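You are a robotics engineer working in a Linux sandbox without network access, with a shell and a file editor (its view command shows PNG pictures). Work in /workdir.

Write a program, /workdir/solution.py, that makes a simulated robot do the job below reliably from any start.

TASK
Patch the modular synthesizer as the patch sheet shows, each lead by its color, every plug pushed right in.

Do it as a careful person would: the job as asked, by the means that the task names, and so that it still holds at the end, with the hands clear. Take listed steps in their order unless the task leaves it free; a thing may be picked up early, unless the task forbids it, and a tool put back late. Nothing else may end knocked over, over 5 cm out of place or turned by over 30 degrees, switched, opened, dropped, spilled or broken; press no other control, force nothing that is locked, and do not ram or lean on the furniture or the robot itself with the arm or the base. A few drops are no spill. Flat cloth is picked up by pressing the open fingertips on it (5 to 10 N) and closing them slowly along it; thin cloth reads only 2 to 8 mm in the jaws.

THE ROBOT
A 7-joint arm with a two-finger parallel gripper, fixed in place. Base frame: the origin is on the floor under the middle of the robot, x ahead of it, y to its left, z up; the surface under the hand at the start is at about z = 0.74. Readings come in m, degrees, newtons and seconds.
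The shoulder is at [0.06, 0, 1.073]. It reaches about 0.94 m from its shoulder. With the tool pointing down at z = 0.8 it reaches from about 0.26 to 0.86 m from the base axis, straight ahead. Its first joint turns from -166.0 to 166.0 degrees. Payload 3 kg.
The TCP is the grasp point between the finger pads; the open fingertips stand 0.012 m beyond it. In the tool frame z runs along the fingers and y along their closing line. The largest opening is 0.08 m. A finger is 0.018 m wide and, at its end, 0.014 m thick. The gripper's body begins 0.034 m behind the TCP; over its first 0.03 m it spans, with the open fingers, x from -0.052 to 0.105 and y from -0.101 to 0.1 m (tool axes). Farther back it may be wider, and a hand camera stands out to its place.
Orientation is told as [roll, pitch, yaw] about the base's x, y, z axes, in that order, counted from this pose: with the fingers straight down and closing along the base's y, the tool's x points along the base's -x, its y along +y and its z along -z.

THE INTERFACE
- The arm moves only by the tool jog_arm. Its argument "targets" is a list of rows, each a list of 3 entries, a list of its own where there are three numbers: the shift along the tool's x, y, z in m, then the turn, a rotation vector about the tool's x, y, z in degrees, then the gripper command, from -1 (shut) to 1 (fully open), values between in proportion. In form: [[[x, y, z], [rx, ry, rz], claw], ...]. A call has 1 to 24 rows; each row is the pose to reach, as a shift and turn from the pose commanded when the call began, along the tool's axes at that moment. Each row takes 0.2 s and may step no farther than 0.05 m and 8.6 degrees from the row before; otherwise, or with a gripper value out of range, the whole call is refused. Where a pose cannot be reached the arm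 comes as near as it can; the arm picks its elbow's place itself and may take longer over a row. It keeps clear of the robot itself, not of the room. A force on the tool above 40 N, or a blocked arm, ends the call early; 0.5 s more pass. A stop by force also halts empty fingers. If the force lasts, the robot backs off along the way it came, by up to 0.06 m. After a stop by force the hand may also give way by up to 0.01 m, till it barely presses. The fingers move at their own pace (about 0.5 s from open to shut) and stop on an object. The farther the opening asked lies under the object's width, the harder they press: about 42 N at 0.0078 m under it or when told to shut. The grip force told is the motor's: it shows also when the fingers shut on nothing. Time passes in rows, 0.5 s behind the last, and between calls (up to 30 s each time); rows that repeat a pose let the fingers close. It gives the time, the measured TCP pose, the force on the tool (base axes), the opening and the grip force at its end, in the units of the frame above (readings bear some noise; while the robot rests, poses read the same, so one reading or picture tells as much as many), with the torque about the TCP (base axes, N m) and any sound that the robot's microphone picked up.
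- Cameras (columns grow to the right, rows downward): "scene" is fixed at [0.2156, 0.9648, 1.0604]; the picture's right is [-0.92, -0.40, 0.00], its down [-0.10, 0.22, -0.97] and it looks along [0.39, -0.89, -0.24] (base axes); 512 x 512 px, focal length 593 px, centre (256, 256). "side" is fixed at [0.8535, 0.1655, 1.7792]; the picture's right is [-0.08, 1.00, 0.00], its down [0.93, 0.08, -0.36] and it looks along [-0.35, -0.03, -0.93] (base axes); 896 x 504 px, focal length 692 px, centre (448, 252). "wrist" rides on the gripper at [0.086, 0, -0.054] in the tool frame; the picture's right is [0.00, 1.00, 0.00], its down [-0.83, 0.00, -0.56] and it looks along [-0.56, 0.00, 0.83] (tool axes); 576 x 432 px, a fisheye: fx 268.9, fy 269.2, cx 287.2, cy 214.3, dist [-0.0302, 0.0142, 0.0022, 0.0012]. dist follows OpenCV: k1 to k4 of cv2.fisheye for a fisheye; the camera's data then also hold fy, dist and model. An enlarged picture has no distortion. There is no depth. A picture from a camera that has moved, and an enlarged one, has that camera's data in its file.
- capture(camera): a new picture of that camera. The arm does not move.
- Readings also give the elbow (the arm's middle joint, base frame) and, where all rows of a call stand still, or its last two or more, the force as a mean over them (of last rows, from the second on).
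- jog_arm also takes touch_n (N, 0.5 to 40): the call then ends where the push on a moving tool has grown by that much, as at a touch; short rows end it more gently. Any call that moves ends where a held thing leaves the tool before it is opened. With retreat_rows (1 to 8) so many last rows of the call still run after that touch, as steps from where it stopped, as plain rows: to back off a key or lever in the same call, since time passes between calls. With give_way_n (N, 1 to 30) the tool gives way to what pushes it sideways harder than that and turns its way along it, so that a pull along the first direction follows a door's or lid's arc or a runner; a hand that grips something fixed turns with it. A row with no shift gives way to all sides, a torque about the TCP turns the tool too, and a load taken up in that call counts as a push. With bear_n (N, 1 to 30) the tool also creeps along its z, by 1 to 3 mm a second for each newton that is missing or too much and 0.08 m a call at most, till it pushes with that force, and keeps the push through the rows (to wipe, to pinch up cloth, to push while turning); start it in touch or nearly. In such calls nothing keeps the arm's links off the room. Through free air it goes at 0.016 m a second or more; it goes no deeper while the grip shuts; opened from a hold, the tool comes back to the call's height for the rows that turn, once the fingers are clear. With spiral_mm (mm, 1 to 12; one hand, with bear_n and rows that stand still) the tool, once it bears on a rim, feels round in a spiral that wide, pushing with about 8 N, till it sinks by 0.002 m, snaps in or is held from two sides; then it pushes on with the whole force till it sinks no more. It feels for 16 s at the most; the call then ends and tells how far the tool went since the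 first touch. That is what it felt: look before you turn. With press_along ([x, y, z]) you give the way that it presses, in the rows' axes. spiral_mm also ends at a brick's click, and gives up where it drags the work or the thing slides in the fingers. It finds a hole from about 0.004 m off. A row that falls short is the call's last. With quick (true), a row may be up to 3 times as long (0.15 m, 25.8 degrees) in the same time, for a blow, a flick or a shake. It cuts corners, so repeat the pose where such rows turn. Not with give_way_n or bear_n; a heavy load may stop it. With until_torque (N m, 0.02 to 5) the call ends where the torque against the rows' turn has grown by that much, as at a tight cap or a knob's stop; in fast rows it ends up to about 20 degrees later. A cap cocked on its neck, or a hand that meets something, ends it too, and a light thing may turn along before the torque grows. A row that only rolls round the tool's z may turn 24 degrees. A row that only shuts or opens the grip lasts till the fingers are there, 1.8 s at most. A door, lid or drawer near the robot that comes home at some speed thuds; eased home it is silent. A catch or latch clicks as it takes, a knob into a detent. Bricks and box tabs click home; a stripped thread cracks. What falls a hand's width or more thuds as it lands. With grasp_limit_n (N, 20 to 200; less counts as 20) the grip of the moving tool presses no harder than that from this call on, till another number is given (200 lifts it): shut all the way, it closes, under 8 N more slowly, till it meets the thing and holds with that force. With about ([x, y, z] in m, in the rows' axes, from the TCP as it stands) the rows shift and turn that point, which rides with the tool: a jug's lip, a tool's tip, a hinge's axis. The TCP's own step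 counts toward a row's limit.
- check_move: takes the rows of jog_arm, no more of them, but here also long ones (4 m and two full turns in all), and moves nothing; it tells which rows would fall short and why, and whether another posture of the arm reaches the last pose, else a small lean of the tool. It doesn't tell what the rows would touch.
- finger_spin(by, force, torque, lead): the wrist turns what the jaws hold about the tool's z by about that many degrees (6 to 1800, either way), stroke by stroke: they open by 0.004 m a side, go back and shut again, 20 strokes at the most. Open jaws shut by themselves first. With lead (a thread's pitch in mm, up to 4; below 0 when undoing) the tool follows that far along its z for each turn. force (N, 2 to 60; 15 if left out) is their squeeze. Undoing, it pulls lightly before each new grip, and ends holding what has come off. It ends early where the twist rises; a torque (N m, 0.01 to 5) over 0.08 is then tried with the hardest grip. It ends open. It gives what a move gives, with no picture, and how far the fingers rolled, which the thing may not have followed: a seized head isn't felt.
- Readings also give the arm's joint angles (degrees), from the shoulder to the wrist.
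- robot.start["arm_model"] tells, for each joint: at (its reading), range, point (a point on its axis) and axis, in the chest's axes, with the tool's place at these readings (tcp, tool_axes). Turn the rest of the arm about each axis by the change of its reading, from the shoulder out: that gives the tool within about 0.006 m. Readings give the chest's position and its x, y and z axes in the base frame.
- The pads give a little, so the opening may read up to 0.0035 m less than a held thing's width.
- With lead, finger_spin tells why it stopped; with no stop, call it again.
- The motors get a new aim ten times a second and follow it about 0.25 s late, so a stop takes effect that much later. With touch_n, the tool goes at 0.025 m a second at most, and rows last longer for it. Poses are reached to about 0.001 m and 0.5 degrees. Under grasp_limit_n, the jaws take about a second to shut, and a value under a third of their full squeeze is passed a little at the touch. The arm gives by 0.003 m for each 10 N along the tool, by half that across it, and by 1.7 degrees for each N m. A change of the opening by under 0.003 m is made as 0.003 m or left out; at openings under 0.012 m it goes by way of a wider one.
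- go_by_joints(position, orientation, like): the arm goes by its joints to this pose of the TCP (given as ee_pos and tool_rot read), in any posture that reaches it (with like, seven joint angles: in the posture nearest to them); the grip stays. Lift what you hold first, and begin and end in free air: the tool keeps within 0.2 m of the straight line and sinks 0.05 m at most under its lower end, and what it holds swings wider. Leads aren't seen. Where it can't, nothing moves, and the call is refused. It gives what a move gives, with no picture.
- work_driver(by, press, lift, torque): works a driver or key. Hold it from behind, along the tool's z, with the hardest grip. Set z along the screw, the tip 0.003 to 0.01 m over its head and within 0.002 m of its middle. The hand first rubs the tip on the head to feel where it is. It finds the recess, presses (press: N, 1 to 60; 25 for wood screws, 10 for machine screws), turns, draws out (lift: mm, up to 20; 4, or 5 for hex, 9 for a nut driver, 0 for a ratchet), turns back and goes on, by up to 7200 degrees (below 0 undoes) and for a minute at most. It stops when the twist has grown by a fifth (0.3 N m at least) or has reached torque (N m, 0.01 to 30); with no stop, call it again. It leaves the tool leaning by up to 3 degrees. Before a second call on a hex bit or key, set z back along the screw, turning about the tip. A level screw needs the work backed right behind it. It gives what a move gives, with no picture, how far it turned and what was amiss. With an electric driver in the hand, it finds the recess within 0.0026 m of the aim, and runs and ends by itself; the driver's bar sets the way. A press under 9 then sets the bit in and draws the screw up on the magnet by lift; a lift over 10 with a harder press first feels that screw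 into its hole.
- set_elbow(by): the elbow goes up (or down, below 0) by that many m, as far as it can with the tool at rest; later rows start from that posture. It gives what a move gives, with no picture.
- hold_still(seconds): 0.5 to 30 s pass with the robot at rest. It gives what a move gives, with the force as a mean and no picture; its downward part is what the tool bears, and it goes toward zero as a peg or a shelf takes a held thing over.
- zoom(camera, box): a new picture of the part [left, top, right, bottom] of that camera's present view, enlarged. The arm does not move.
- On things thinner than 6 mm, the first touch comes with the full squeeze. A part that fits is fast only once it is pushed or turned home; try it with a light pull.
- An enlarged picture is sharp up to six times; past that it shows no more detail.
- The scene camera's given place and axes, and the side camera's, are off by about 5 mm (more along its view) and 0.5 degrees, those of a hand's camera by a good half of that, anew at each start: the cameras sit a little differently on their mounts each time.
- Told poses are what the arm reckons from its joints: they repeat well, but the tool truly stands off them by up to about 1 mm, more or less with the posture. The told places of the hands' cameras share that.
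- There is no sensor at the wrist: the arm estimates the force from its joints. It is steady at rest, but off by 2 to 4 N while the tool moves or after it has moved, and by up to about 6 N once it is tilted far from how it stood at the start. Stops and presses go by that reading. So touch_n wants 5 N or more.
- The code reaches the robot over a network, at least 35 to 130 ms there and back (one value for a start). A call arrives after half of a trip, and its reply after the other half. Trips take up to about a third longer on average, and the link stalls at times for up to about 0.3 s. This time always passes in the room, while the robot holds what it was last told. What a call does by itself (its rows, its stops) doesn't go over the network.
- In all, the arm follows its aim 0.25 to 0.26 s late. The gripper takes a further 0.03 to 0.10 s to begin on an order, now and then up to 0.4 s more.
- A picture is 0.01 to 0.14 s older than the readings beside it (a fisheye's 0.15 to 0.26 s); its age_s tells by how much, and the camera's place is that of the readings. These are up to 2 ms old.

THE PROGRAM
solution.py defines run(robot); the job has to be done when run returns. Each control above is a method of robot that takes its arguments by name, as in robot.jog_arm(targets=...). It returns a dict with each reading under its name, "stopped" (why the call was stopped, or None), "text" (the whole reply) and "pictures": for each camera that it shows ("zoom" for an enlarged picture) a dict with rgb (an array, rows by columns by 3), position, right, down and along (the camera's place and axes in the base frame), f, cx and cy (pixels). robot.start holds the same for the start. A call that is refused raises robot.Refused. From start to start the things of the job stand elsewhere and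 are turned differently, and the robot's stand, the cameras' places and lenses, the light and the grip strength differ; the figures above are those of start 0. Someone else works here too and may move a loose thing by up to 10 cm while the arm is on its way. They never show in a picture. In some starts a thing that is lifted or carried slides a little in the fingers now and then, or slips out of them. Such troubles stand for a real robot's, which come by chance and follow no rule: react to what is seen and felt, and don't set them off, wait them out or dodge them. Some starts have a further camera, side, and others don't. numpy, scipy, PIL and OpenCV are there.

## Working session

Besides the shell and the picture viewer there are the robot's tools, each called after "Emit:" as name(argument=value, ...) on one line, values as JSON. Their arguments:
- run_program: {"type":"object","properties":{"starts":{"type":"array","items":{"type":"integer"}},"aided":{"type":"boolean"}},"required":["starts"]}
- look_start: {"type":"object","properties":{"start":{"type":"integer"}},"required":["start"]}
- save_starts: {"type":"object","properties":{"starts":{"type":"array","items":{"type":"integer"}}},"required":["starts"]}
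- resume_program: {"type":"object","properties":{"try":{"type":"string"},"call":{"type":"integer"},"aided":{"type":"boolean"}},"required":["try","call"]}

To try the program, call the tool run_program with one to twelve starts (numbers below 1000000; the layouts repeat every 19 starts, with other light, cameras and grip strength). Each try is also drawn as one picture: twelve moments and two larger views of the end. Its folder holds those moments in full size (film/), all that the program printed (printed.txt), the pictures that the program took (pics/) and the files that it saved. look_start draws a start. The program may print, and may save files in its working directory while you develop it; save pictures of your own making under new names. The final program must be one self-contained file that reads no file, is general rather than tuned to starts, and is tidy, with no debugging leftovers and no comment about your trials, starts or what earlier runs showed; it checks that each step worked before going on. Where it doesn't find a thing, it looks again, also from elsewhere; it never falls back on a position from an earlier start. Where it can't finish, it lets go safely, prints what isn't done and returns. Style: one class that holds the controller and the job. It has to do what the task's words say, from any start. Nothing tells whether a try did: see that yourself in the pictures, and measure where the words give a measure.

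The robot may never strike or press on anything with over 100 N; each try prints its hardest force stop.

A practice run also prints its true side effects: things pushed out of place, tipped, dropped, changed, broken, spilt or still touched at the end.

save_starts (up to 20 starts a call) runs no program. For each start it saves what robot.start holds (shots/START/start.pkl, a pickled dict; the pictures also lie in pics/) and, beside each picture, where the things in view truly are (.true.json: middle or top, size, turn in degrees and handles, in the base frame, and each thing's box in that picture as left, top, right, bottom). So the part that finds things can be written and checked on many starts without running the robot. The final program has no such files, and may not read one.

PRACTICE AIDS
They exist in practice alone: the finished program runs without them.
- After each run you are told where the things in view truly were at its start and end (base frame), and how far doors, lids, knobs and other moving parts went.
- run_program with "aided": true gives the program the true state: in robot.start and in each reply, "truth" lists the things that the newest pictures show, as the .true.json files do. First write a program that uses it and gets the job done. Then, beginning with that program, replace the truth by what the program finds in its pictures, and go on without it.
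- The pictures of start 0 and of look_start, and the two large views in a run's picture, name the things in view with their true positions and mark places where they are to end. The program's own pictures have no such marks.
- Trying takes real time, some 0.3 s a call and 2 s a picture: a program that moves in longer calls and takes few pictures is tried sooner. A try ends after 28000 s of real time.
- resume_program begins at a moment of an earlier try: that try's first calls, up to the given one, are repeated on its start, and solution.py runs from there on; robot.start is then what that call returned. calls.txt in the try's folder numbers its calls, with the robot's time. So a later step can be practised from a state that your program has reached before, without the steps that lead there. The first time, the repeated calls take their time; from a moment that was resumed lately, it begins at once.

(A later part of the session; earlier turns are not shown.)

```bash
cd /workdir; ls; ls runs | tail -5; cat runs/011_start7/log.txt | cut -c1-220 | tail -80
```

```text
__pycache__
ba.py
ba0.pkl
base.py
e1.py
e2.py
e3.py
e4.py
e5.py
e6.py
e7.py
kin.py
kin_body.py
main.py
mk.sh
montage.py
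off.py
pics
runs
shots
solution.py
src
start0
synths.pkl
t1.py
t10.py
t11.py
t12.py
t2.py
t3.py
t4.py
t5.py
t6.py
t7.py
t8.py
t9.py
view
010_start4
010_start5
010_start7
010_start9
011_start7
   [329] zoom
plug_at uvh[-85.2, -445.7, -40.0] hd24 tl3 cpu0.1
find_plugs (('purple', 2), ['uvh[-100.3, -410.7, -39.9] hd24 tl4 cr0.00 err[-0.4, -0.1, 0.6] yaw-66.0 tilt90', 'uvh[-85.2, -445.7, -40.0] hd24 tl3 cr0.00 err[-0.1, -0.4, 0.6] yaw-66.0 tilt90']) cpu0.5
caught_at None cpu0.1
plan_insertion ('uvh[-192.9, -175.3, -40.1] hd0 tl0', 'AMPLIFIER LEVEL', False) cpu0.0
plan_insertion ('uvh[-232.9, -174.6, -40.1] hd0 tl0', 'AMPLIFIER LEVEL', False) cpu0.0
plan_insertion ('uvh[-192.9, -175.3, -40.1] hd-26 tl0', 'AMPLIFIER LEVEL', False) cpu0.0
plan_insertion ('uvh[-192.9, -175.3, -40.1] hd26 tl0', 'AMPLIFIER LEVEL', False) cpu0.0
plan_insertion ('uvh[-232.9, -174.6, -40.1] hd-26 tl0', 'AMPLIFIER LEVEL', False) cpu0.0
plan_insertion ('uvh[-232.9, -174.6, -40.1] hd26 tl0', 'AMPLIFIER LEVEL', False) cpu0.0
plan_insertion ('uvh[-200.9, -175.2, -40.1] hd-52 tl0', 'AMPLIFIER LEVEL', False) cpu0.0
plan_insertion ('uvh[-200.9, -175.2, -40.1] hd52 tl0', 'AMPLIFIER LEVEL', False) cpu0.0
plan_insertion ('uvh[-193.1, -183.3, -40.1] hd0 tl0', 'AMPLIFIER LEVEL', False) cpu0.0
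plan_insertion ('uvh[-184.9, -175.4, -40.1] hd-26 tl0', 'AMPLIFIER LEVEL', False) cpu0.0
plan_insertion ('uvh[-184.9, -175.4, -40.1] hd26 tl0', 'AMPLIFIER LEVEL', False) cpu0.0
plan_insertion ('uvh[-201.1, -183.2, -40.1] hd-52 tl0', 'AMPLIFIER LEVEL', False) cpu0.0
plan_insertion ('uvh[-201.1, -183.2, -40.1] hd52 tl0', 'AMPLIFIER LEVEL', False) cpu0.0
plan_insertion ('uvh[-241.5, -206.5, -40.1] hd0 tl0', 'AMPLIFIER LEVEL', False) cpu0.0
plan_insertion ('uvh[-225.3, -198.8, -40.1] hd-26 tl0', 'AMPLIFIER LEVEL', False) cpu0.0
plan_insertion ('uvh[-225.3, -198.8, -40.1] hd26 tl0', 'AMPLIFIER LEVEL', False) cpu0.0
advance TROUBLE no way was found to take a purple plug
   [330] jog t254.6 p[0.6189, -0.4158, 0.9656] r[0.1, 6.0, 1.0] F[-1.4, -0.5, -0.1] op0.0233 q[-23, 36, -17, 83, 7, 67, -41] 
   [331] jog t255.4 p[0.6189, -0.4158, 0.9656] r[0.1, 6.0, 1.0] F[-1.5, -0.6, -0.2] op0.0233 q[-23, 36, -17, 83, 7, 67, -41] 
   [333] capture
fit_panel (11, [11], [0.7787, 0.0167, 0.7858, 0.0167], [0.6, -0.7, -4.7, 0.1, 0.6, -1.3]) cpu0.0
fit_panel (11, [11], [0.7787, 0.0167, 0.7858, 0.0166], [0.6, -0.7, -4.7, 0.1, 0.6, -1.3]) cpu0.0
   [334] zoom
plug_at uvh[-100.2, -410.7, -39.9] hd24 tl4 cpu0.1
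   [335] zoom
plug_at uvh[-85.1, -445.7, -40.0] hd24 tl3 cpu0.1
find_plugs (('purple', 2), ['uvh[-100.2, -410.7, -39.9] hd24 tl4 cr0.00 err[-0.4, -0.1, 0.5] yaw-66.0 tilt90', 'uvh[-85.1, -445.7, -40.0] hd24 tl3 cr0.00 err[-0.0, -0.4, 0.5] yaw-66.0 tilt90']) cpu0.5
caught_at None cpu0.1
plan_insertion ('uvh[-192.9, -175.3, -40.1] hd0 tl0', 'AMPLIFIER LEVEL', False) cpu0.0
plan_insertion ('uvh[-232.9, -174.6, -40.1] hd0 tl0', 'AMPLIFIER LEVEL', False) cpu0.0
plan_insertion ('uvh[-192.9, -175.3, -40.1] hd-26 tl0', 'AMPLIFIER LEVEL', False) cpu0.0
plan_insertion ('uvh[-192.9, -175.3, -40.1] hd26 tl0', 'AMPLIFIER LEVEL', False) cpu0.0
plan_insertion ('uvh[-232.9, -174.6, -40.1] hd-26 tl0', 'AMPLIFIER LEVEL', False) cpu0.0
plan_insertion ('uvh[-232.9, -174.6, -40.1] hd26 tl0', 'AMPLIFIER LEVEL', False) cpu0.0
plan_insertion ('uvh[-200.9, -175.2, -40.1] hd-52 tl0', 'AMPLIFIER LEVEL', False) cpu0.0
plan_insertion ('uvh[-200.9, -175.2, -40.1] hd52 tl0', 'AMPLIFIER LEVEL', False) cpu0.0
plan_insertion ('uvh[-193.1, -183.3, -40.1] hd0 tl0', 'AMPLIFIER LEVEL', False) cpu0.0
plan_insertion ('uvh[-184.9, -175.4, -40.1] hd-26 tl0', 'AMPLIFIER LEVEL', False) cpu0.0
plan_insertion ('uvh[-184.9, -175.4, -40.1] hd26 tl0', 'AMPLIFIER LEVEL', False) cpu0.0
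plan_insertion ('uvh[-201.0, -183.2, -40.1] hd-52 tl0', 'AMPLIFIER LEVEL', False) cpu0.0
plan_insertion ('uvh[-201.0, -183.2, -40.1] hd52 tl0', 'AMPLIFIER LEVEL', False) cpu0.0
plan_insertion ('uvh[-241.4, -206.5, -40.1] hd0 tl0', 'AMPLIFIER LEVEL', False) cpu0.0
plan_insertion ('uvh[-225.3, -198.8, -40.1] hd-26 tl0', 'AMPLIFIER LEVEL', False) cpu0.0
plan_insertion ('uvh[-225.3, -198.8, -40.1] hd26 tl0', 'AMPLIFIER LEVEL', False) cpu0.0
advance TROUBLE no way was found to take a purple plug
   [336] jog t258.9 p[0.6189, -0.4158, 0.9656] r[0.1, 6.0, 1.0] F[-1.5, -0.5, -0.1] op0.0233 q[-23, 36, -17, 83, 7, 67, -41] 
   [337] jog t259.6 p[0.6189, -0.4158, 0.9656] r[0.1, 6.0, 1.0] F[-1.5, -0.5, -0.1] op0.0233 q[-23, 36, -17, 83, 7, 67, -41] 
   [339] capture
fit_panel (11, [11], [0.7787, 0.0167, 0.7858, 0.0167], [0.6, -0.7, -4.7, 0.1, 0.6, -1.3]) cpu0.0
fit_panel (11, [11], [0.7787, 0.0167, 0.7858, 0.0167], [0.6, -0.7, -4.7, 0.1, 0.6, -1.3]) cpu0.0
   [340] zoom
plug_at uvh[-100.3, -410.7, -40.0] hd24 tl4 cpu0.1
   [341] zoom
plug_at uvh[-85.2, -445.7, -40.0] hd24 tl3 cpu0.1
find_plugs (('purple', 2), ['uvh[-100.3, -410.7, -40.0] hd24 tl4 cr0.00 err[-0.4, -0.1, 0.6] yaw-66.0 tilt90', 'uvh[-85.2, -445.7, -40.0] hd24 tl3 cr0.00 err[-0.0, -0.4, 0.5] yaw-66.0 tilt90']) cpu0.5
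caught_at None cpu0.1
plan_insertion ('uvh[-192.9, -175.3, -40.1] hd0 tl0', 'AMPLIFIER LEVEL', False) cpu0.0
plan_insertion ('uvh[-232.9, -174.6, -40.1] hd0 tl0', 'AMPLIFIER LEVEL', False) cpu0.0
plan_insertion ('uvh[-192.9, -175.3, -40.1] hd-26 tl0', 'AMPLIFIER LEVEL', False) cpu0.0
plan_insertion ('uvh[-192.9, -175.3, -40.1] hd26 tl0', 'AMPLIFIER LEVEL', False) cpu0.0
plan_insertion ('uvh[-232.9, -174.6, -40.1] hd-26 tl0', 'AMPLIFIER LEVEL', False) cpu0.0
plan_insertion ('uvh[-232.9, -174.6, -40.1] hd26 tl0', 'AMPLIFIER LEVEL', False) cpu0.0
plan_insertion ('uvh[-200.9, -175.2, -40.1] hd-52 tl0', 'AMPLIFIER LEVEL', False) cpu0.0
plan_insertion ('uvh[-200.9, -175.2, -40.1] hd52 tl0', 'AMPLIFIER LEVEL', False) cpu0.0
plan_insertion ('uvh[-193.1, -183.3, -40.1] hd0 tl0', 'AMPLIFIER LEVEL', False) cpu0.0
plan_insertion ('uvh[-184.9, -175.4, -40.1] hd-26 tl0', 'AMPLIFIER LEVEL', False) cpu0.0
plan_insertion ('uvh[-184.9, -175.4, -40.1] hd26 tl0', 'AMPLIFIER LEVEL', False) cpu0.0
plan_insertion ('uvh[-201.1, -183.2, -40.1] hd-52 tl0', 'AMPLIFIER LEVEL', False) cpu0.0
plan_insertion ('uvh[-201.1, -183.2, -40.1] hd52 tl0', 'AMPLIFIER LEVEL', False) cpu0.0
plan_insertion ('uvh[-241.5, -206.5, -40.1] hd0 tl0', 'AMPLIFIER LEVEL', False) cpu0.0
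plan_insertion ('uvh[-225.3, -198.8, -40.1] hd-26 tl0', 'AMPLIFIER LEVEL', False) cpu0.0
plan_insertion ('uvh[-225.3, -198.8, -40.1] hd26 tl0', 'AMPLIFIER LEVEL', False) cpu0.0
advance TROUBLE no way was found to take a purple plug
   [342] jog t263.2 p[0.6189, -0.4158, 0.9656] r[0.1, 6.0, 1.0] F[-1.4, -0.5, 0.0] op0.0233 q[-23, 36, -17, 83, 7, 67, -41] 
   [343] jog t263.9 p[0.6189, -0.4158, 0.9656] r[0.1, 6.0, 1.0] F[-1.5, -0.4, -0.1] op0.0233 q[-23, 36, -17, 83, 7, 67, -41] 
END 263.9 cpu 61.763402037
```

```bash
cd /workdir/src; cat p0_head.py p1_arm.py
```

```text
"""Patches a modular synthesizer as its patch sheet shows.

Lengths are in metres and angles in radians. The panel frame has its origin in the middle of the
front panel, u toward the back of the case, v to its left and h up. A plug's pose is the middle
of its barrel's front face and the unit axis from there to the tail.
"""
import itertools

import cv2
import numpy as np
from scipy import ndimage
from scipy.optimize import least_squares, minimize
from scipy.spatial.transform import Rotation


class Patcher:
    """The controller and the job."""

    UP = np.array([0.0, 0.0, 1.0])
    TOOL_DOWN = np.diag([-1.0, 1.0, -1.0])
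    TABLE_Z = 0.74

    CASE_HALF = np.array([0.074, 0.205])
    CASE_HEIGHT = 0.047
    MODULE_WIDTH = 0.076
    JACKS = {
        "SEQUENCER PITCH": (0.0, 0.171), "SEQUENCER CLOCK": (-0.04, 0.171),
        "SEQUENCER GATE": (-0.04, 0.133), "OSCILLATOR PITCH": (0.0, 0.095),
        "OSCILLATOR RAMP": (0.0, 0.057), "OSCILLATOR PULSE": (-0.04, 0.057),
        "ENVELOPE GATE": (-0.04, 0.019), "ENVELOPE OUT": (-0.04, -0.019),
        "FILTER IN": (0.0, -0.057), "FILTER CUTOFF": (-0.04, -0.057),
        "FILTER OUT": (0.0, -0.095), "AMPLIFIER IN": (0.0, -0.133),
        "AMPLIFIER LEVEL": (-0.04, -0.133), "AMPLIFIER OUT": (-0.04, -0.171),
    }

    HUES = {"red": 2, "yellow": 46, "green": 129, "blue": 224, "purple": 269}

    DIAGRAM_SCALE = 1.05
    DIAGRAM_HEIGHT = 0.13
    SHEET_LEAN = np.radians(30)
    SHEET_BOX = ((-0.2, -0.215, -0.1), (0.105, 0.215, 0.0))

    # A plug's outline as (distance behind the barrel's front face, radius).
    PROFILE = np.array([(s, 6.0) for s in (1.5, 3, 4.5, 6, 10, 14, 18, 21, 23)]
                       + [(25, 5.55), (26, 5.1), (27, 4.65), (29.5, 3.43), (31.5, 3.21), (33.5, 2.99),
                          (35.5, 2.77)]) / 1000
    BARREL = 0.006
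    PIN = 0.014
    TAIL = 0.037
    HOLD = 0.017    # how far behind the front face the pads take the barrel
    SLACK = 0.29    # how far apart a lead's tails may be without pulling on each other
    TILT = np.radians(45)   # the lean of the hand to a plug that it takes for pushing in
    GAP = 0.023     # the opening with which the fingers pass a plug

    # Points on the hull of the hand and wrist, without the fingers, in the tool frame.
    HAND = np.array(
        [(x, y, z) for x, z in ((-0.02, -0.034), (0.02, -0.034), (-0.024, -0.06), (0.024, -0.06),
                                (-0.03, -0.09), (0.03, -0.09)) for y in np.linspace(-0.1, 0.1, 11)]
        + [(x, y, z) for x, z in ((-0.052, -0.043), (-0.052, -0.066), (-0.052, -0.09), (0.05, -0.065),
                                  (0.074, -0.062), (0.098, -0.046), (0.111, -0.066))
           for y in (-0.017, 0.0, 0.017)]
        + [(r * np.cos(a), r * np.sin(a), z) for r, z in ((0.044, -0.107), (0.055, -0.15), (0.06, -0.21))
           for a in np.arange(8) * np.pi / 4])
    MAST = np.array([-0.16, 0.17])

    class Trouble(Exception):
        """A step that did not work."""

    def __init__(self, robot):
        self.robot = robot
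        self.state = robot.start
        self.opening = robot.start["opening"]
        self.lens = robot.start["pictures"]["wrist"]
        self.mount = np.zeros(6)    # error of the wrist camera's place and axes, in its own axes
        self.white = np.ones(3)     # the colour of grey things in the wrist camera
        self.case = None            # x, y, z and heading of the panel frame
        self.sheet = None           # origin and axes of the diagram on the sheet
        self.edge = None            # outward normal and offset of the table's front edge
        self.table_z = self.TABLE_Z
        self.seated = {}            # jack name -> colour of the plug in it
        self.last_seen = {}         # colour -> where its loose plugs lay
        self.pulled = {}            # colour -> where plugs were laid after a pull to free the lead

        model = robot.start["arm_model"]
        chest = np.array(robot.start["chest axes"]).T
        origin = np.array(robot.start["chest position"])
        self.joint_zero = np.radians(model["at"])
        self.joint_range = np.radians(model["range"])
        self.joint_points = np.array(model["point"]) @ chest.T + origin
        self.joint_axes = self.unit(np.array(model["axis"]) @ chest.T)
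        self.tool_zero = (chest @ model["tcp"] + origin, chest @ np.array(model["tool_axes"]).T)
        self.seeds = np.random.default_rng(0).uniform(*self.joint_range.T, (200, 7))
        self.seeds[:, 1] = np.abs(self.seeds[:, 1])

    # ------------------------------------------------------------------ geometry

    @staticmethod
    def unit(vectors):
        return vectors / np.maximum(np.linalg.norm(vectors, axis=-1, keepdims=True), 1e-12)

    @staticmethod
    def level(heading):
        """The level unit vector with that heading."""
        return np.array([np.cos(heading), np.sin(heading), 0.0])

    @classmethod
    def attitude(cls, heading, pitch=0.0, roll=0.0):
        """Tool axes; a positive pitch leans the wrist toward the heading, away from the camera."""
        return Rotation.from_euler("xyz", [roll, pitch, heading]).as_matrix() @ cls.TOOL_DOWN

    @staticmethod
    def between(first, last, step, turn):
        """Evenly spaced poses after the first one, up to the last."""
        shift = last[0] - first[0]
        spin = Rotation.from_matrix(first[1].T @ last[1]).as_rotvec()
        count = int(np.ceil(max(np.linalg.norm(shift) / step, np.linalg.norm(spin) / turn, 1e-6)))
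        return [(first[0] + shift * k / count, first[1] @ Rotation.from_rotvec(spin * k / count).as_matrix())
                for k in range(1, count + 1)]

    def panel_axes(self, case=None):
        heading = (self.case if case is None else case)[3]
        return np.array([self.level(heading), self.level(heading + np.pi / 2), self.UP])

    def from_panel(self, u, v, h=0.0, case=None):
        case = self.case if case is None else case
        return case[:3] + np.stack(np.broadcast_arrays(u, v, h), -1) @ self.panel_axes(case)

    def to_panel(self, points):
        return (points - self.case[:3]) @ self.panel_axes().T

    @staticmethod
    def box_distance(points, low, high):
        outside = np.maximum(np.subtract(low, points), np.subtract(points, high))
        return np.linalg.norm(np.maximum(outside, 0), axis=-1) + np.minimum(outside.max(-1), 0)

    def case_distance(self, points):
        """Level distance of points from the case."""
        return self.box_distance(self.to_panel(points)[..., :2], -self.CASE_HALF, self.CASE_HALF)

    def clearance(self, points):
        """Distance of points from the case, its knobs, the seated plugs and the sheet."""
        if self.case is None:
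            return points[..., 2] - (self.TABLE_Z + 0.2)
        local = self.to_panel(points)
        boxes = [((*-self.CASE_HALF, -1), (*self.CASE_HALF, 0.003)), ((0.025, -0.19, -1), (0.045, 0.19, 0.014))]
        for u, v in map(self.JACKS.get, self.seated):
            boxes.append(((u - 0.005, v - 0.005, -1), (u + 0.005, v + 0.005, 0.04)))
        gaps = [self.box_distance(local, *box) for box in boxes]
        if self.sheet is None:
            gaps.append(self.box_distance(local, (0.15, -0.4, -1), (1, 0.4, 0.25)))
        else:
            gaps.append(self.box_distance((points - self.sheet[0]) @ self.sheet[1].T, *self.SHEET_BOX))
        return np.min(gaps, axis=0)

    def hand_clearance(self, position, axes):
        """Least distance of the hand from the things; the fingertips alone may be at the table."""
        fingers = [(x, side * (self.GAP / 2 + width), z) for x in (-0.009, 0.009) for side in (-1, 1)
                   for width, z in ((0.014, 0.012), (0.019, -0.015))]
        points = np.asarray(position)[..., None, :] + np.r_[self.HAND, fingers] @ np.swapaxes(axes, -1, -2)
        over_table = points[..., :len(self.HAND), 2].min(-1) - self.table_z
        return np.minimum(self.clearance(points).min(-1), over_table)

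    # ------------------------------------------------------------------ arm postures

    def forward(self, joints):
        """Tool position and axes, and each joint's point and axis, for rows of joint angles."""
        turn = np.tile(np.eye(3), (len(joints), 1, 1))
        shift = np.zeros((len(joints), 3))
        points, axes = [], []
        for point, axis, angle in zip(self.joint_points, self.joint_axes, (joints - self.joint_zero).T):
            points.append(turn @ point + shift)
            axes.append(turn @ axis)
            skew = np.cross(np.eye(3), axis)
            angle = angle[:, None, None]
            turn = turn @ (np.eye(3) + np.sin(angle) * skew + (1 - np.cos(angle)) * (skew @ skew))
            shift = points[-1] - turn @ point
        return turn @ self.tool_zero[0] + shift, turn @ self.tool_zero[1], np.stack(points, 1), np.stack(axes, 1)

    def tool_pose(self, joints):
        position, axes, _, _ = self.forward(joints[None])
        return position[0], axes[0]

    def joint_room(self, joints):
        return np.minimum(joints - self.joint_range[:, 0], self.joint_range[:, 1] - joints)

    def inverse(self, joints, pose, rounds):
        """Postures near the given ones that reach a pose, and how far each is from its limits."""
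        for _ in range(rounds):
            position, axes, points, lines = self.forward(joints)
            spin = Rotation.from_matrix(pose[1] @ axes.transpose(0, 2, 1)).as_rotvec()
            error = np.c_[pose[0] - position, 0.3 * spin]
            if np.abs(error).max() < 1e-4:
                break
            jacobian = np.concatenate([np.cross(lines, position[:, None] - points), 0.3 * lines], 2)
            weighted = jacobian * np.clip(self.joint_room(joints) / 0.6, 0.05, 1)[..., None]
            gram = jacobian.transpose(0, 2, 1) @ weighted + 5e-5 * np.eye(6)
            step = (weighted @ np.linalg.solve(gram, error[..., None]))[..., 0]
            step /= np.maximum(1, np.abs(step).max(1, keepdims=True) / 0.5)
            joints = np.clip(joints + step, *self.joint_range.T)
        reached = np.linalg.norm(error, axis=1) < 0.002
        return joints, np.where(reached, np.minimum(self.joint_room(joints).min(1), self.arm_room(joints)), -1)

    def arm_room(self, joints):
        """How well the arm keeps off its own mast and column and off the table; 0 is too near."""
        position, _, points, _ = self.forward(joints)
        shoulder, elbow, wrist, flange = (points[:, k] for k in (0, 3, 4, 6))
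        links = np.stack([(shoulder + elbow) / 2, elbow, 0.7 * elbow + 0.3 * wrist, 0.3 * elbow + 0.7 * wrist], 1)
        hand = np.stack([wrist, flange, position], 1)
        mast = np.linalg.norm(np.concatenate([links, hand], 1)[..., :2] - self.MAST, axis=2).min(1)
        column = np.linalg.norm(hand[..., :2] - shoulder[:, None, :2], axis=2).min(1)
        return 6 * np.min([mast - 0.12, column - 0.15, elbow[:, 2] - 0.97, wrist[:, 2] - self.table_z - 0.11], 0)

    def plan(self, poses, from_here=False):
        """Joint angles for a run of poses, and their least room; None where the arm cannot do it."""
        joints = self.joints[None] if from_here else np.r_[[self.joints], self.seeds]
        course, room, last = [], np.inf, self.pose if from_here else None
        for pose in poses:
            for part in self.between(last, pose, 0.06, 0.3) if last else [pose]:
                joints, free = self.inverse(joints, part, 8 if last else 30)
                room = np.minimum(room, free)
                keep = room > 0.03
                if not keep.any():
                    return None, 0.0
                joints, room, course = joints[keep], room[keep], [rows[keep] for rows in course]
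            course.append(joints)
            last = pose
        best = np.argmax(np.minimum(room, 0.35) - 0.04 * np.linalg.norm(course[0] - self.joints, axis=1))
        return [rows[best] for rows in course], room[best]

    # ------------------------------------------------------------------ moving

    @property
    def joints(self):
        return np.radians(self.state["joint angles"])

    @property
    def pose(self):
        turn = Rotation.from_euler("xyz", self.state["tool_rot"], degrees=True).as_matrix()
        return np.array(self.state["ee_pos"]), turn @ self.TOOL_DOWN

    def jog(self, position=None, axes=None, step=0.03, rest=0, **options):
        """Moves in a straight line; tells whether the move ran to its end."""
        here = self.pose
        goal = (here[0] if position is None else position, here[1] if axes is None else axes)
        claw = float(np.clip(self.opening / 0.04 - 1, -1, 1))
        rows = [[((p - here[0]) @ here[1]).tolist(), Rotation.from_matrix(here[1].T @ r).as_rotvec(True).tolist(),
                 claw] for p, r in self.between(here, goal, step, 0.13)]
        rows += rows[-1:] * rest
        self.state = self.robot.jog_arm(targets=rows[:24], **options)
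        if self.state["stopped"]:
            return False
        return len(rows) <= 24 or self.jog(*goal, step=step, rest=min(rest, 2), **options)

    def set_opening(self, opening):
        self.opening = opening
        self.jog(rest=2)

    def swing(self, pose, joints):
        """One move by joints."""
        angles = Rotation.from_matrix(pose[1] @ self.TOOL_DOWN).as_euler("xyz", degrees=True)
        self.state = self.robot.go_by_joints(position=pose[0].tolist(), orientation=angles.tolist(),
                                             like=np.degrees(joints).tolist())
        if self.state["stopped"] or np.linalg.norm(self.pose[0] - pose[0]) > 0.01:
            raise self.Trouble(f"a move fell short: {self.state['stopped']}")

    def way_is_clear(self, postures):
        """Whether moves by joints through these postures keep off the things and the robot."""
        way = np.concatenate([np.linspace(a, b, 20) for a, b in zip(postures, postures[1:])])
        position, axes, points, _ = self.forward(way)
        gap = self.hand_clearance(position, axes)
        leeway = np.minimum(np.linalg.norm(position - position[0], axis=1),
                            np.linalg.norm(position - position[-1], axis=1))
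        over_table = position[:, 2] - self.table_z
        return bool(np.all(gap > np.minimum(min(gap[0], gap[-1]) - 0.003 + 0.3 * leeway, 0.05))
                    and np.all(over_table > np.minimum(min(over_table[[0, -1]]) - 0.003, 0.1))
                    and self.clearance(points[:, 4:]).min() > 0.06 and points[:, 4:, 2].max() < 1.42
                    and self.arm_room(way).min() > min(0, self.arm_room(way[:1])[0]) - 0.1)

    def raised(self, joints, height):
        """The posture that has the tool straight above its place, at least that high over the table."""
        position, axes = self.tool_pose(joints)
        if position[2] > self.table_z + height - 0.01:
            return joints
        joints, room = self.inverse(joints[None], (np.r_[position[:2], self.table_z + height], axes), 15)
        return joints[0] if room[0] > -0.5 else None

    def travel(self, pose, joints):
        """Takes the empty hand to a pose and posture, over the things that are in the way."""
        bearing = np.arctan2(*(self.pose[0] + pose[0])[1::-1])
        homes = [np.array([turn, -0.1, 0, 2.3, 0, 0.95, roll]) for turn in (bearing, (self.joints[0] + joints[0]) / 2)
                 for roll in ((self.joints[6] + joints[6]) / 2, 0)]
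        for via, height in itertools.product([[]] + [[home] for home in homes], (0.0, 0.17, 0.25, 0.33)):
            stops = [self.joints, self.raised(self.joints, height), *via, self.raised(joints, height), joints]
            if any(stop is None for stop in stops) or not self.way_is_clear(stops):
                continue
            try:
                for first, last in zip(stops, stops[1:]):
                    parts = int(np.ceil(np.abs(last - first).max() / 1.3 - 0.01))
                    for part in np.linspace(first, last, parts + 1)[1:]:
                        self.swing(pose if np.allclose(part, joints) else self.tool_pose(part), part)
                return
            except self.robot.Refused:
                continue
        raise self.Trouble("there was no clear way for the arm")

    def carry(self, poses, course):
        """Takes the held plug through planned poses, as long as its lead stays slack."""
        for pose, joints in zip(poses, course):
            self.swing(pose, joints)
            if np.linalg.norm(self.state["wrist_force"]) > 14:
                raise self.Trouble("a lead caught on something")
```

```bash
cd /workdir/src; cat p2_cam.py p3_synth.py
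```

```text
    # ------------------------------------------------------------------ pictures

    def camera_frame(self, picture, mount=None):
        """The wrist camera's place and axes for a picture, corrected for the error of its mount."""
        mount = self.mount if mount is None else mount
        axes = np.array([picture["right"], picture["down"], picture["along"]]).T
        return picture["position"] + axes @ mount[:3], axes @ Rotation.from_rotvec(mount[3:]).as_matrix()

    def project(self, picture, points, mount=None):
        place, axes = self.camera_frame(picture, mount)
        x, y, z = np.moveaxis((points - place) @ axes, -1, 0)
        if picture.get("model") == "fisheye":
            radius = np.maximum(np.hypot(x, y), 1e-9)
            angle = np.minimum(np.arctan2(radius, z), 1.6)
            scale = angle * np.polyval([*picture["dist"][::-1], 1], angle ** 2) / radius
        else:
            scale = 1 / np.maximum(z, 1e-3)
        return np.stack([picture["cx"] + picture["f"] * x * scale,
                         picture["cy"] + picture.get("fy", picture["f"]) * y * scale], -1)

    def in_view(self, picture, points, border=0):
        """Which points lie inside a picture and short of the gripper's body."""
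        place, axes = self.camera_frame(picture)
        ray = self.unit((points - place) @ axes)
        pixels = self.project(picture, points)
        size = np.array(picture["rgb"].shape[1::-1])
        return (((pixels >= border) & (pixels < size - 1 - border)).all(-1)
                & (ray[..., 2] > 0.5) & (ray[..., 1] < 0.55 * ray[..., 2]))

    def rectify(self, picture, points):
        """The colours that a picture shows at a grid of points."""
        pixels = self.project(picture, points).astype(np.float32)
        return cv2.remap(picture["rgb"], pixels[..., 0], pixels[..., 1], cv2.INTER_LINEAR,
                         borderMode=cv2.BORDER_REPLICATE)

    @staticmethod
    def brightness(rgb):
        return cv2.cvtColor(rgb, cv2.COLOR_RGB2GRAY).astype(np.float32)

    def tint(self, rgb, colour):
        """How strongly each pixel has a lead's colour, and which pixels clearly have it."""
        balanced = cv2.GaussianBlur((rgb / self.white).astype(np.float32), (0, 0), 0.8)
        red, green, blue = np.moveaxis(balanced, -1, 0)
        chroma = (red - (green + blue) / 2 + 0.866j * (green - blue)) * np.exp(-1j * np.radians(self.HUES[colour]))
        clear = (np.abs(np.angle(chroma)) < 0.22) & (chroma.real > 0.22 * balanced.max(-1) + 4)
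        return chroma.real.astype(np.float32), clear

    def colour_mask(self, rgb, colour, blur=4):
        """The pixels of that colour, cut off where it has faded to half."""
        strength, clear = self.tint(rgb, colour)
        nearby = ndimage.maximum_filter(strength * clear, 2 * blur + 1)
        mask = ndimage.binary_dilation(clear) & (strength > 0.5 * nearby)
        return mask | ndimage.binary_erosion(clear, iterations=blur)

    def settle(self):
        self.state = self.robot.hold_still(seconds=0.6)

    def capture(self):
        return self.robot.capture(camera="wrist")["pictures"]["wrist"]

    def zoom(self, points):
        """An enlarged wrist picture of those points."""
        position, axes = self.pose
        told = self.robot.start
        start = Rotation.from_euler("xyz", told["tool_rot"], degrees=True).as_matrix() @ self.TOOL_DOWN
        pixels = self.project(self.lens, (points - position) @ axes @ start.T + told["ee_pos"])
        size = np.array(self.lens["rgb"].shape[1::-1])
        half = np.clip(np.ptp(pixels, axis=0).max() / 2, 48, 200)
        middle = np.clip((pixels.min(0) + pixels.max(0)) / 2, half, size - half)
        box = np.r_[middle - half, middle + half].round().astype(int)
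        return self.robot.zoom(camera="wrist", box=box.tolist())["pictures"]["zoom"]

    def look_at(self, target, distance, heading, pitch):
        """Aims the wrist camera at a point, as nearly from that side as the arm can."""
        for turn, lean, farther in ((0, 0, 0), (0, -0.25, 0), (0, 0.25, 0), (0.4, 0, 0), (-0.4, 0, 0),
                                    (0, -0.25, 0.08), (0, 0.25, 0.08), (0, -0.5, 0.08), (0, 0.5, 0.08)):
            axes = self.attitude(heading + turn, pitch + lean)
            camera = np.array([0.086, 0, -0.054]) + (distance + farther) * np.array([-0.56, 0, 0.83])
            pose = (target - axes @ camera, axes)
            if self.hand_clearance(*pose) > 0.05:
                course, room = self.plan([pose])
                if room > 0.08:
                    self.travel(pose, course[0])
                    self.settle()
                    return
        raise self.Trouble("no place to look from")

    # ------------------------------------------------------------------ the synthesizer

    def stripes(self, u, v):
        """The panel's pattern of light and dark modules, and where it holds."""
        light = ((np.abs(u) < 0.064) & (np.abs(v) < 0.19) & (np.round(v / self.MODULE_WIDTH) % 2 == 0)
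                 & (np.hypot(u - 0.037, v % (self.MODULE_WIDTH / 2) - 0.019) > 0.011))
        return light.astype(np.float32), (np.abs(u) < 0.07) & (np.abs(v) < 0.204)

    def guess_case(self, picture):
        """The panel frame that best fits the pattern of modules in a wide picture."""
        cell = 0.007
        x, y = np.meshgrid(np.arange(-0.6, 1.2, cell), np.arange(-1.1, 1.1, cell), indexing="ij")
        points = np.stack([x, y, np.full_like(x, self.table_z + self.CASE_HEIGHT)], -1)
        seen = self.in_view(picture, points)
        shade = np.log(self.brightness(self.rectify(picture, points)) + 8)
        shade = cv2.GaussianBlur(np.where(seen, shade - np.median(shade[seen]), 0).astype(np.float32), (0, 0), 0.7)
        dx, dy = np.mgrid[-31:32, -31:32] * cell
        bearing, radius = np.arctan2(y, x), np.hypot(x, y)
        best = (-1, None)
        for heading in np.radians(np.arange(-180, 180, 5)):
            c, s = np.cos(heading), np.sin(heading)
            light, inside = self.stripes(dx * c + dy * s, dy * c - dx * s)
            pattern = np.where(inside, light - light[inside].mean(), 0).astype(np.float32)
            window, count = inside.astype(np.float32), inside.sum()
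            spread = cv2.filter2D(shade * shade, -1, window) - cv2.filter2D(shade, -1, window) ** 2 / count
            score = cv2.filter2D(shade, -1, pattern / np.linalg.norm(pattern)) / np.sqrt(spread + 0.05 * count)
            score *= (np.cos(bearing - heading) > 0.1) & (radius > 0.3) & (radius < 1.0)
            at = np.unravel_index(score.argmax(), score.shape)
            if score[at] > best[0]:
                best = (score[at], np.r_[points[at], heading])
        return best

    def sight_jacks(self, picture, reach):
        """The free jacks that a picture shows near their expected places, as (u, v) and pixel."""
        cell, half = 0.0003, 24
        radius = np.hypot(*np.mgrid[-half:half + 1, -half:half + 1]) * cell
        span = half + int(reach / cell)
        du, dv = np.mgrid[-span:span + 1, -span:span + 1] * cell
        found = []
        for name, (u, v) in self.JACKS.items():
            if name in self.seated or not self.in_view(picture, self.from_panel(u, v), 20):
                continue
            ground = 135 if round(v / self.MODULE_WIDTH) % 2 == 0 else 30
            pattern = np.select([radius < 0.0024, radius < 0.0053], [25, 85], ground).astype(np.float32)
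            patch = self.brightness(self.rectify(picture, self.from_panel(u + du, v + dv)))
            score = cv2.matchTemplate(patch, cv2.GaussianBlur(pattern, (0, 0), 1.5), cv2.TM_CCOEFF_NORMED)
            i, j = np.unravel_index(score.argmax(), score.shape)
            if score[i, j] > 0.72 and 0 < min(i, j) and max(i, j) < len(score) - 1:
                peaks = [(a - c) / (2 * (a - 2 * b + c)) for a, b, c in (score[i - 1:i + 2, j], score[i, j - 1:j + 2])]
                spot = (u, v) + (np.array([i, j]) + peaks + half - span) * cell
                found.append(((u, v), self.project(picture, self.from_panel(*spot))))
        return found

    def fit_panel(self, views, with_mount=False):
        """Fits the panel frame, and the camera's mount, to sighted jacks; tells how many agree."""
        views = [(picture, *map(np.array, zip(*found))) for picture, found in views if found]
        if sum(len(spots) for _, spots, _ in views) < 3:
            return 0
        first = np.r_[self.case, self.mount]
        spread = np.array([0.05, 0.05, 0.003 if self.edge is None else 0.001, 0.2] + [0.004] * 6)
        free = 10 if with_mount else 4

        def unpack(change):
            return np.split(first + np.r_[change, np.zeros(10 - free)] * spread, [4])

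        def misses(change):
            case, mount = unpack(change)
            gaps = []
            for picture, spots, pixels in views:
                jacks = self.from_panel(*spots.T, case=case)
                size = np.linalg.norm(jacks - picture["position"], axis=1, keepdims=True) / picture["f"]
                gaps.append((self.project(picture, jacks, mount) - pixels) * size)
            return np.concatenate(gaps)

        change = np.zeros(free)
        for scale in (10, 2):
            change = least_squares(lambda c: np.r_[misses(c).ravel() / 0.0003, c], change,
                                   loss="cauchy", f_scale=scale).x
        agree = int((np.linalg.norm(misses(change), axis=1) < 0.0015).sum())
        if agree >= 3:
            self.case, self.mount = unpack(change)
        return agree

    def confirm_case(self, picture):
        """Refines the panel frame on the jacks in a picture; tells whether enough of them agree."""
        before = self.case
        for reach in (0.016, 0.004):
            agree = self.fit_panel([(picture, self.sight_jacks(picture, reach))])
        free = [spot for name, spot in self.JACKS.items() if name not in self.seated]
        if agree < max(3, 0.4 * self.in_view(picture, self.from_panel(*np.transpose(free)), 20).sum()):
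            self.case = before
            return False
        return True

    def find_case(self):
        """Finds the synthesizer, looking round the table until its jacks confirm it."""
        bearing = np.arctan2(*self.pose[0][1::-1])
        for turn in (None, 0.0, -0.6, 0.6, -1.2, 1.2):
            if turn is not None:
                self.case = None
                self.look_at(0.62 * self.level(bearing + turn) + self.TABLE_Z * self.UP, 0.55, bearing + turn, 0)
            picture = self.capture()
            score, guess = self.guess_case(picture)
            if score < 0.35:
                continue
            self.case = guess
            self.look_at(self.from_panel(0, 0), 0.33, guess[3], 0.1)
            picture = self.capture()
            self.case = self.guess_case(picture)[1]
            if self.confirm_case(picture):
                return
        raise self.Trouble("the synthesizer was not found")

    def calibrate(self):
        """Measures the camera's mount and the panel frame from several sides."""
        views, wide = [], []
        for v, distance, turn, pitch in ((0.0, 0.30, 0.0, 0.3), (0.08, 0.22, 0.7, 0.2),
                                         (-0.08, 0.22, -0.7, 0.2), (0.0, 0.3, 0.0, -0.25)):
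            self.look_at(self.from_panel(-0.03, v), distance, self.case[3] + turn, pitch)
            wide.append(self.capture())
            for side in (-0.09, 0.09):
                picture = self.zoom(self.from_panel(-0.02, side + np.array([-0.1, 0.1])))
                views.append((picture, self.sight_jacks(picture, 0.008)))
        if self.fit_panel(views, with_mount=True) < 20:
            raise self.Trouble("the camera could not be calibrated on the jacks")
        self.table_z = self.case[2] - self.CASE_HEIGHT
        self.study_table(wide)

    def study_table(self, pictures):
        """Takes the white balance from the table top and finds its front edge."""
        cell = 0.002
        u, v = np.meshgrid(np.arange(-0.55, -0.085, cell), np.arange(-0.4, 0.4, cell), indexing="ij")
        points = self.from_panel(u, v, -self.CASE_HEIGHT)
        tops = [self.rectify(picture, points) for picture in pictures]
        self.white = np.median(np.array(tops)[:, (u > -0.15) & (np.abs(v) < 0.2)], axis=(0, 1))
        self.white /= self.white.mean()
        steps = []
        for picture, top in zip(pictures, tops):
            step = np.abs(ndimage.gaussian_filter(np.log(self.brightness(top) + 8), (1, 3), order=(1, 0)))
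            steps.append(np.where(self.in_view(picture, points, 3), np.minimum(step, 0.02), np.nan))
        steps = np.sort(steps, axis=0)
        step = np.where(np.isnan(steps[1]), 0, steps[0])    # only lines at table height agree between views
        slopes, offsets = np.arange(-0.7, 0.7, 0.01), np.arange(-0.45, -0.14, cell)
        rows = (offsets[:, None, None] + slopes[:, None] * v[0, ::4] - u[0, 0]) / cell
        columns = np.broadcast_to(np.arange(0, v.shape[1], 4), rows.shape)
        score = ndimage.map_coordinates(step, [rows, columns], order=1).mean(-1)
        i, j = np.unravel_index(score.argmax(), score.shape)
        normal = self.unit(np.array([-1, slopes[j], 0])) @ self.panel_axes()
        self.edge = (normal, normal @ self.from_panel(offsets[i], 0))

    def from_edge(self, points):
        """How far points lie inside the table's front edge."""
        return self.edge[1] - points @ self.edge[0]

    # ------------------------------------------------------------------ the patch sheet

    def sheet_frame(self, u, v, h, turn):
        back, left = self.level(self.case[3] + turn), self.level(self.case[3] + turn + np.pi / 2)
        up = back * np.sin(self.SHEET_LEAN) + self.UP * np.cos(self.SHEET_LEAN)
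        return self.from_panel(u, v, h), np.array([up, left, np.cross(up, left)])

    def sheet_view(self, picture, frame, grid):
        """The colours at a grid of panel places (u, v) in the diagram."""
        return self.rectify(picture, frame[0] + self.DIAGRAM_SCALE * np.stack(grid, -1) @ frame[1][:2])

    def find_sheet(self, picture):
        """The frame of the diagram: the one in which it shows the panel's two dark modules."""
        def pattern(u, v):
            dark = (np.abs(u) < 0.064) & (np.abs(np.abs(v) - self.MODULE_WIDTH) < self.MODULE_WIDTH / 2)
            dots = np.min([np.hypot(u - a, v - b) for a, b in self.JACKS.values()], axis=0) < 0.006
            return cv2.GaussianBlur(np.where(dots, 0.5, 1 - dark).astype(np.float32), (0, 0), 0.7)

        def match(place, grid, model):
            seen = self.brightness(self.sheet_view(picture, self.sheet_frame(*place), grid))
            return cv2.matchTemplate(seen, model, cv2.TM_CCOEFF_NORMED)

        cell, tries = 0.004, []
        model, wide = pattern(*np.mgrid[-19:20, -40:41] * cell), np.mgrid[-25:26, -105:106] * cell
        for u in np.arange(0.15, 0.45, 0.03):
            for turn in np.arange(-0.6, 0.61, 0.15):
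                _, score, _, (j, i) = cv2.minMaxLoc(match((u, 0, self.DIAGRAM_HEIGHT, turn), wide, model))
                origin, axes = self.sheet_frame(u, 0, self.DIAGRAM_HEIGHT, turn)
                middle = origin + self.DIAGRAM_SCALE * cell * np.array([i - 6, j - 65]) @ axes[:2]
                tries.append((score, *self.to_panel(middle), turn))
        grid = np.mgrid[-38:36, -92:93] * cell / 2
        model, simplex = pattern(*grid), np.r_[np.zeros((1, 4)), np.diag([0.01, 0.005, 0.005, 0.08])]
        fits = [minimize(lambda place: -float(match(place, grid, model)[0, 0]), first, method="Nelder-Mead",
                         options={"initial_simplex": first + simplex, "xatol": 3e-4})
                for _, *first in sorted(tries)[-3:]]
        best = min(fits, key=lambda fit: fit.fun)
        return self.sheet_frame(*best.x) if best.fun < -0.7 else None

    def read_diagram(self, picture, frame):
        """For each colour, the jacks that carry a dot of it."""
        du, dv = np.mgrid[-14:15, -14:15] * 0.001
        patch = {}
        for name, (u, v) in self.JACKS.items():
            seen = self.sheet_view(picture, frame, (u + du, v + dv))
            for colour in self.HUES:
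                if ndimage.distance_transform_edt(self.tint(seen, colour)[1])[7:-7, 7:-7].max() > 4.2:
                    patch.setdefault(colour, []).append(name)
        return patch

    def read_sheet(self):
        """The patch as {colour: two jacks}, once two looks at the sheet agree on it."""
        readings = []
        for v, distance, pitch in ((0.03, 0.52, -0.45), (None, 0.42, -0.4), (-0.15, 0.55, -0.4),
                                   (0.2, 0.55, -0.4), (None, 0.5, -0.2), (None, 0.6, -0.3)):
            known = v is None and self.sheet is not None
            middle = self.sheet[0] if known else self.from_panel(0.26, v or 0, self.DIAGRAM_HEIGHT)
            try:
                self.look_at(middle - 0.04 * self.UP, distance, self.case[3], pitch)
            except self.Trouble:
                continue
            picture = self.zoom(middle + np.outer((-1, 1), self.panel_axes()[1]) * (0.24 if known else 0.36))
            frame = self.find_sheet(picture)
            if frame is None:
                continue
            self.sheet = frame
            patch = self.read_diagram(picture, frame)
            if patch and all(len(jacks) == 2 for jacks in patch.values()):
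                if patch in readings:
                    return patch
                readings.append(patch)
        raise self.Trouble("the patch sheet could not be read")
```

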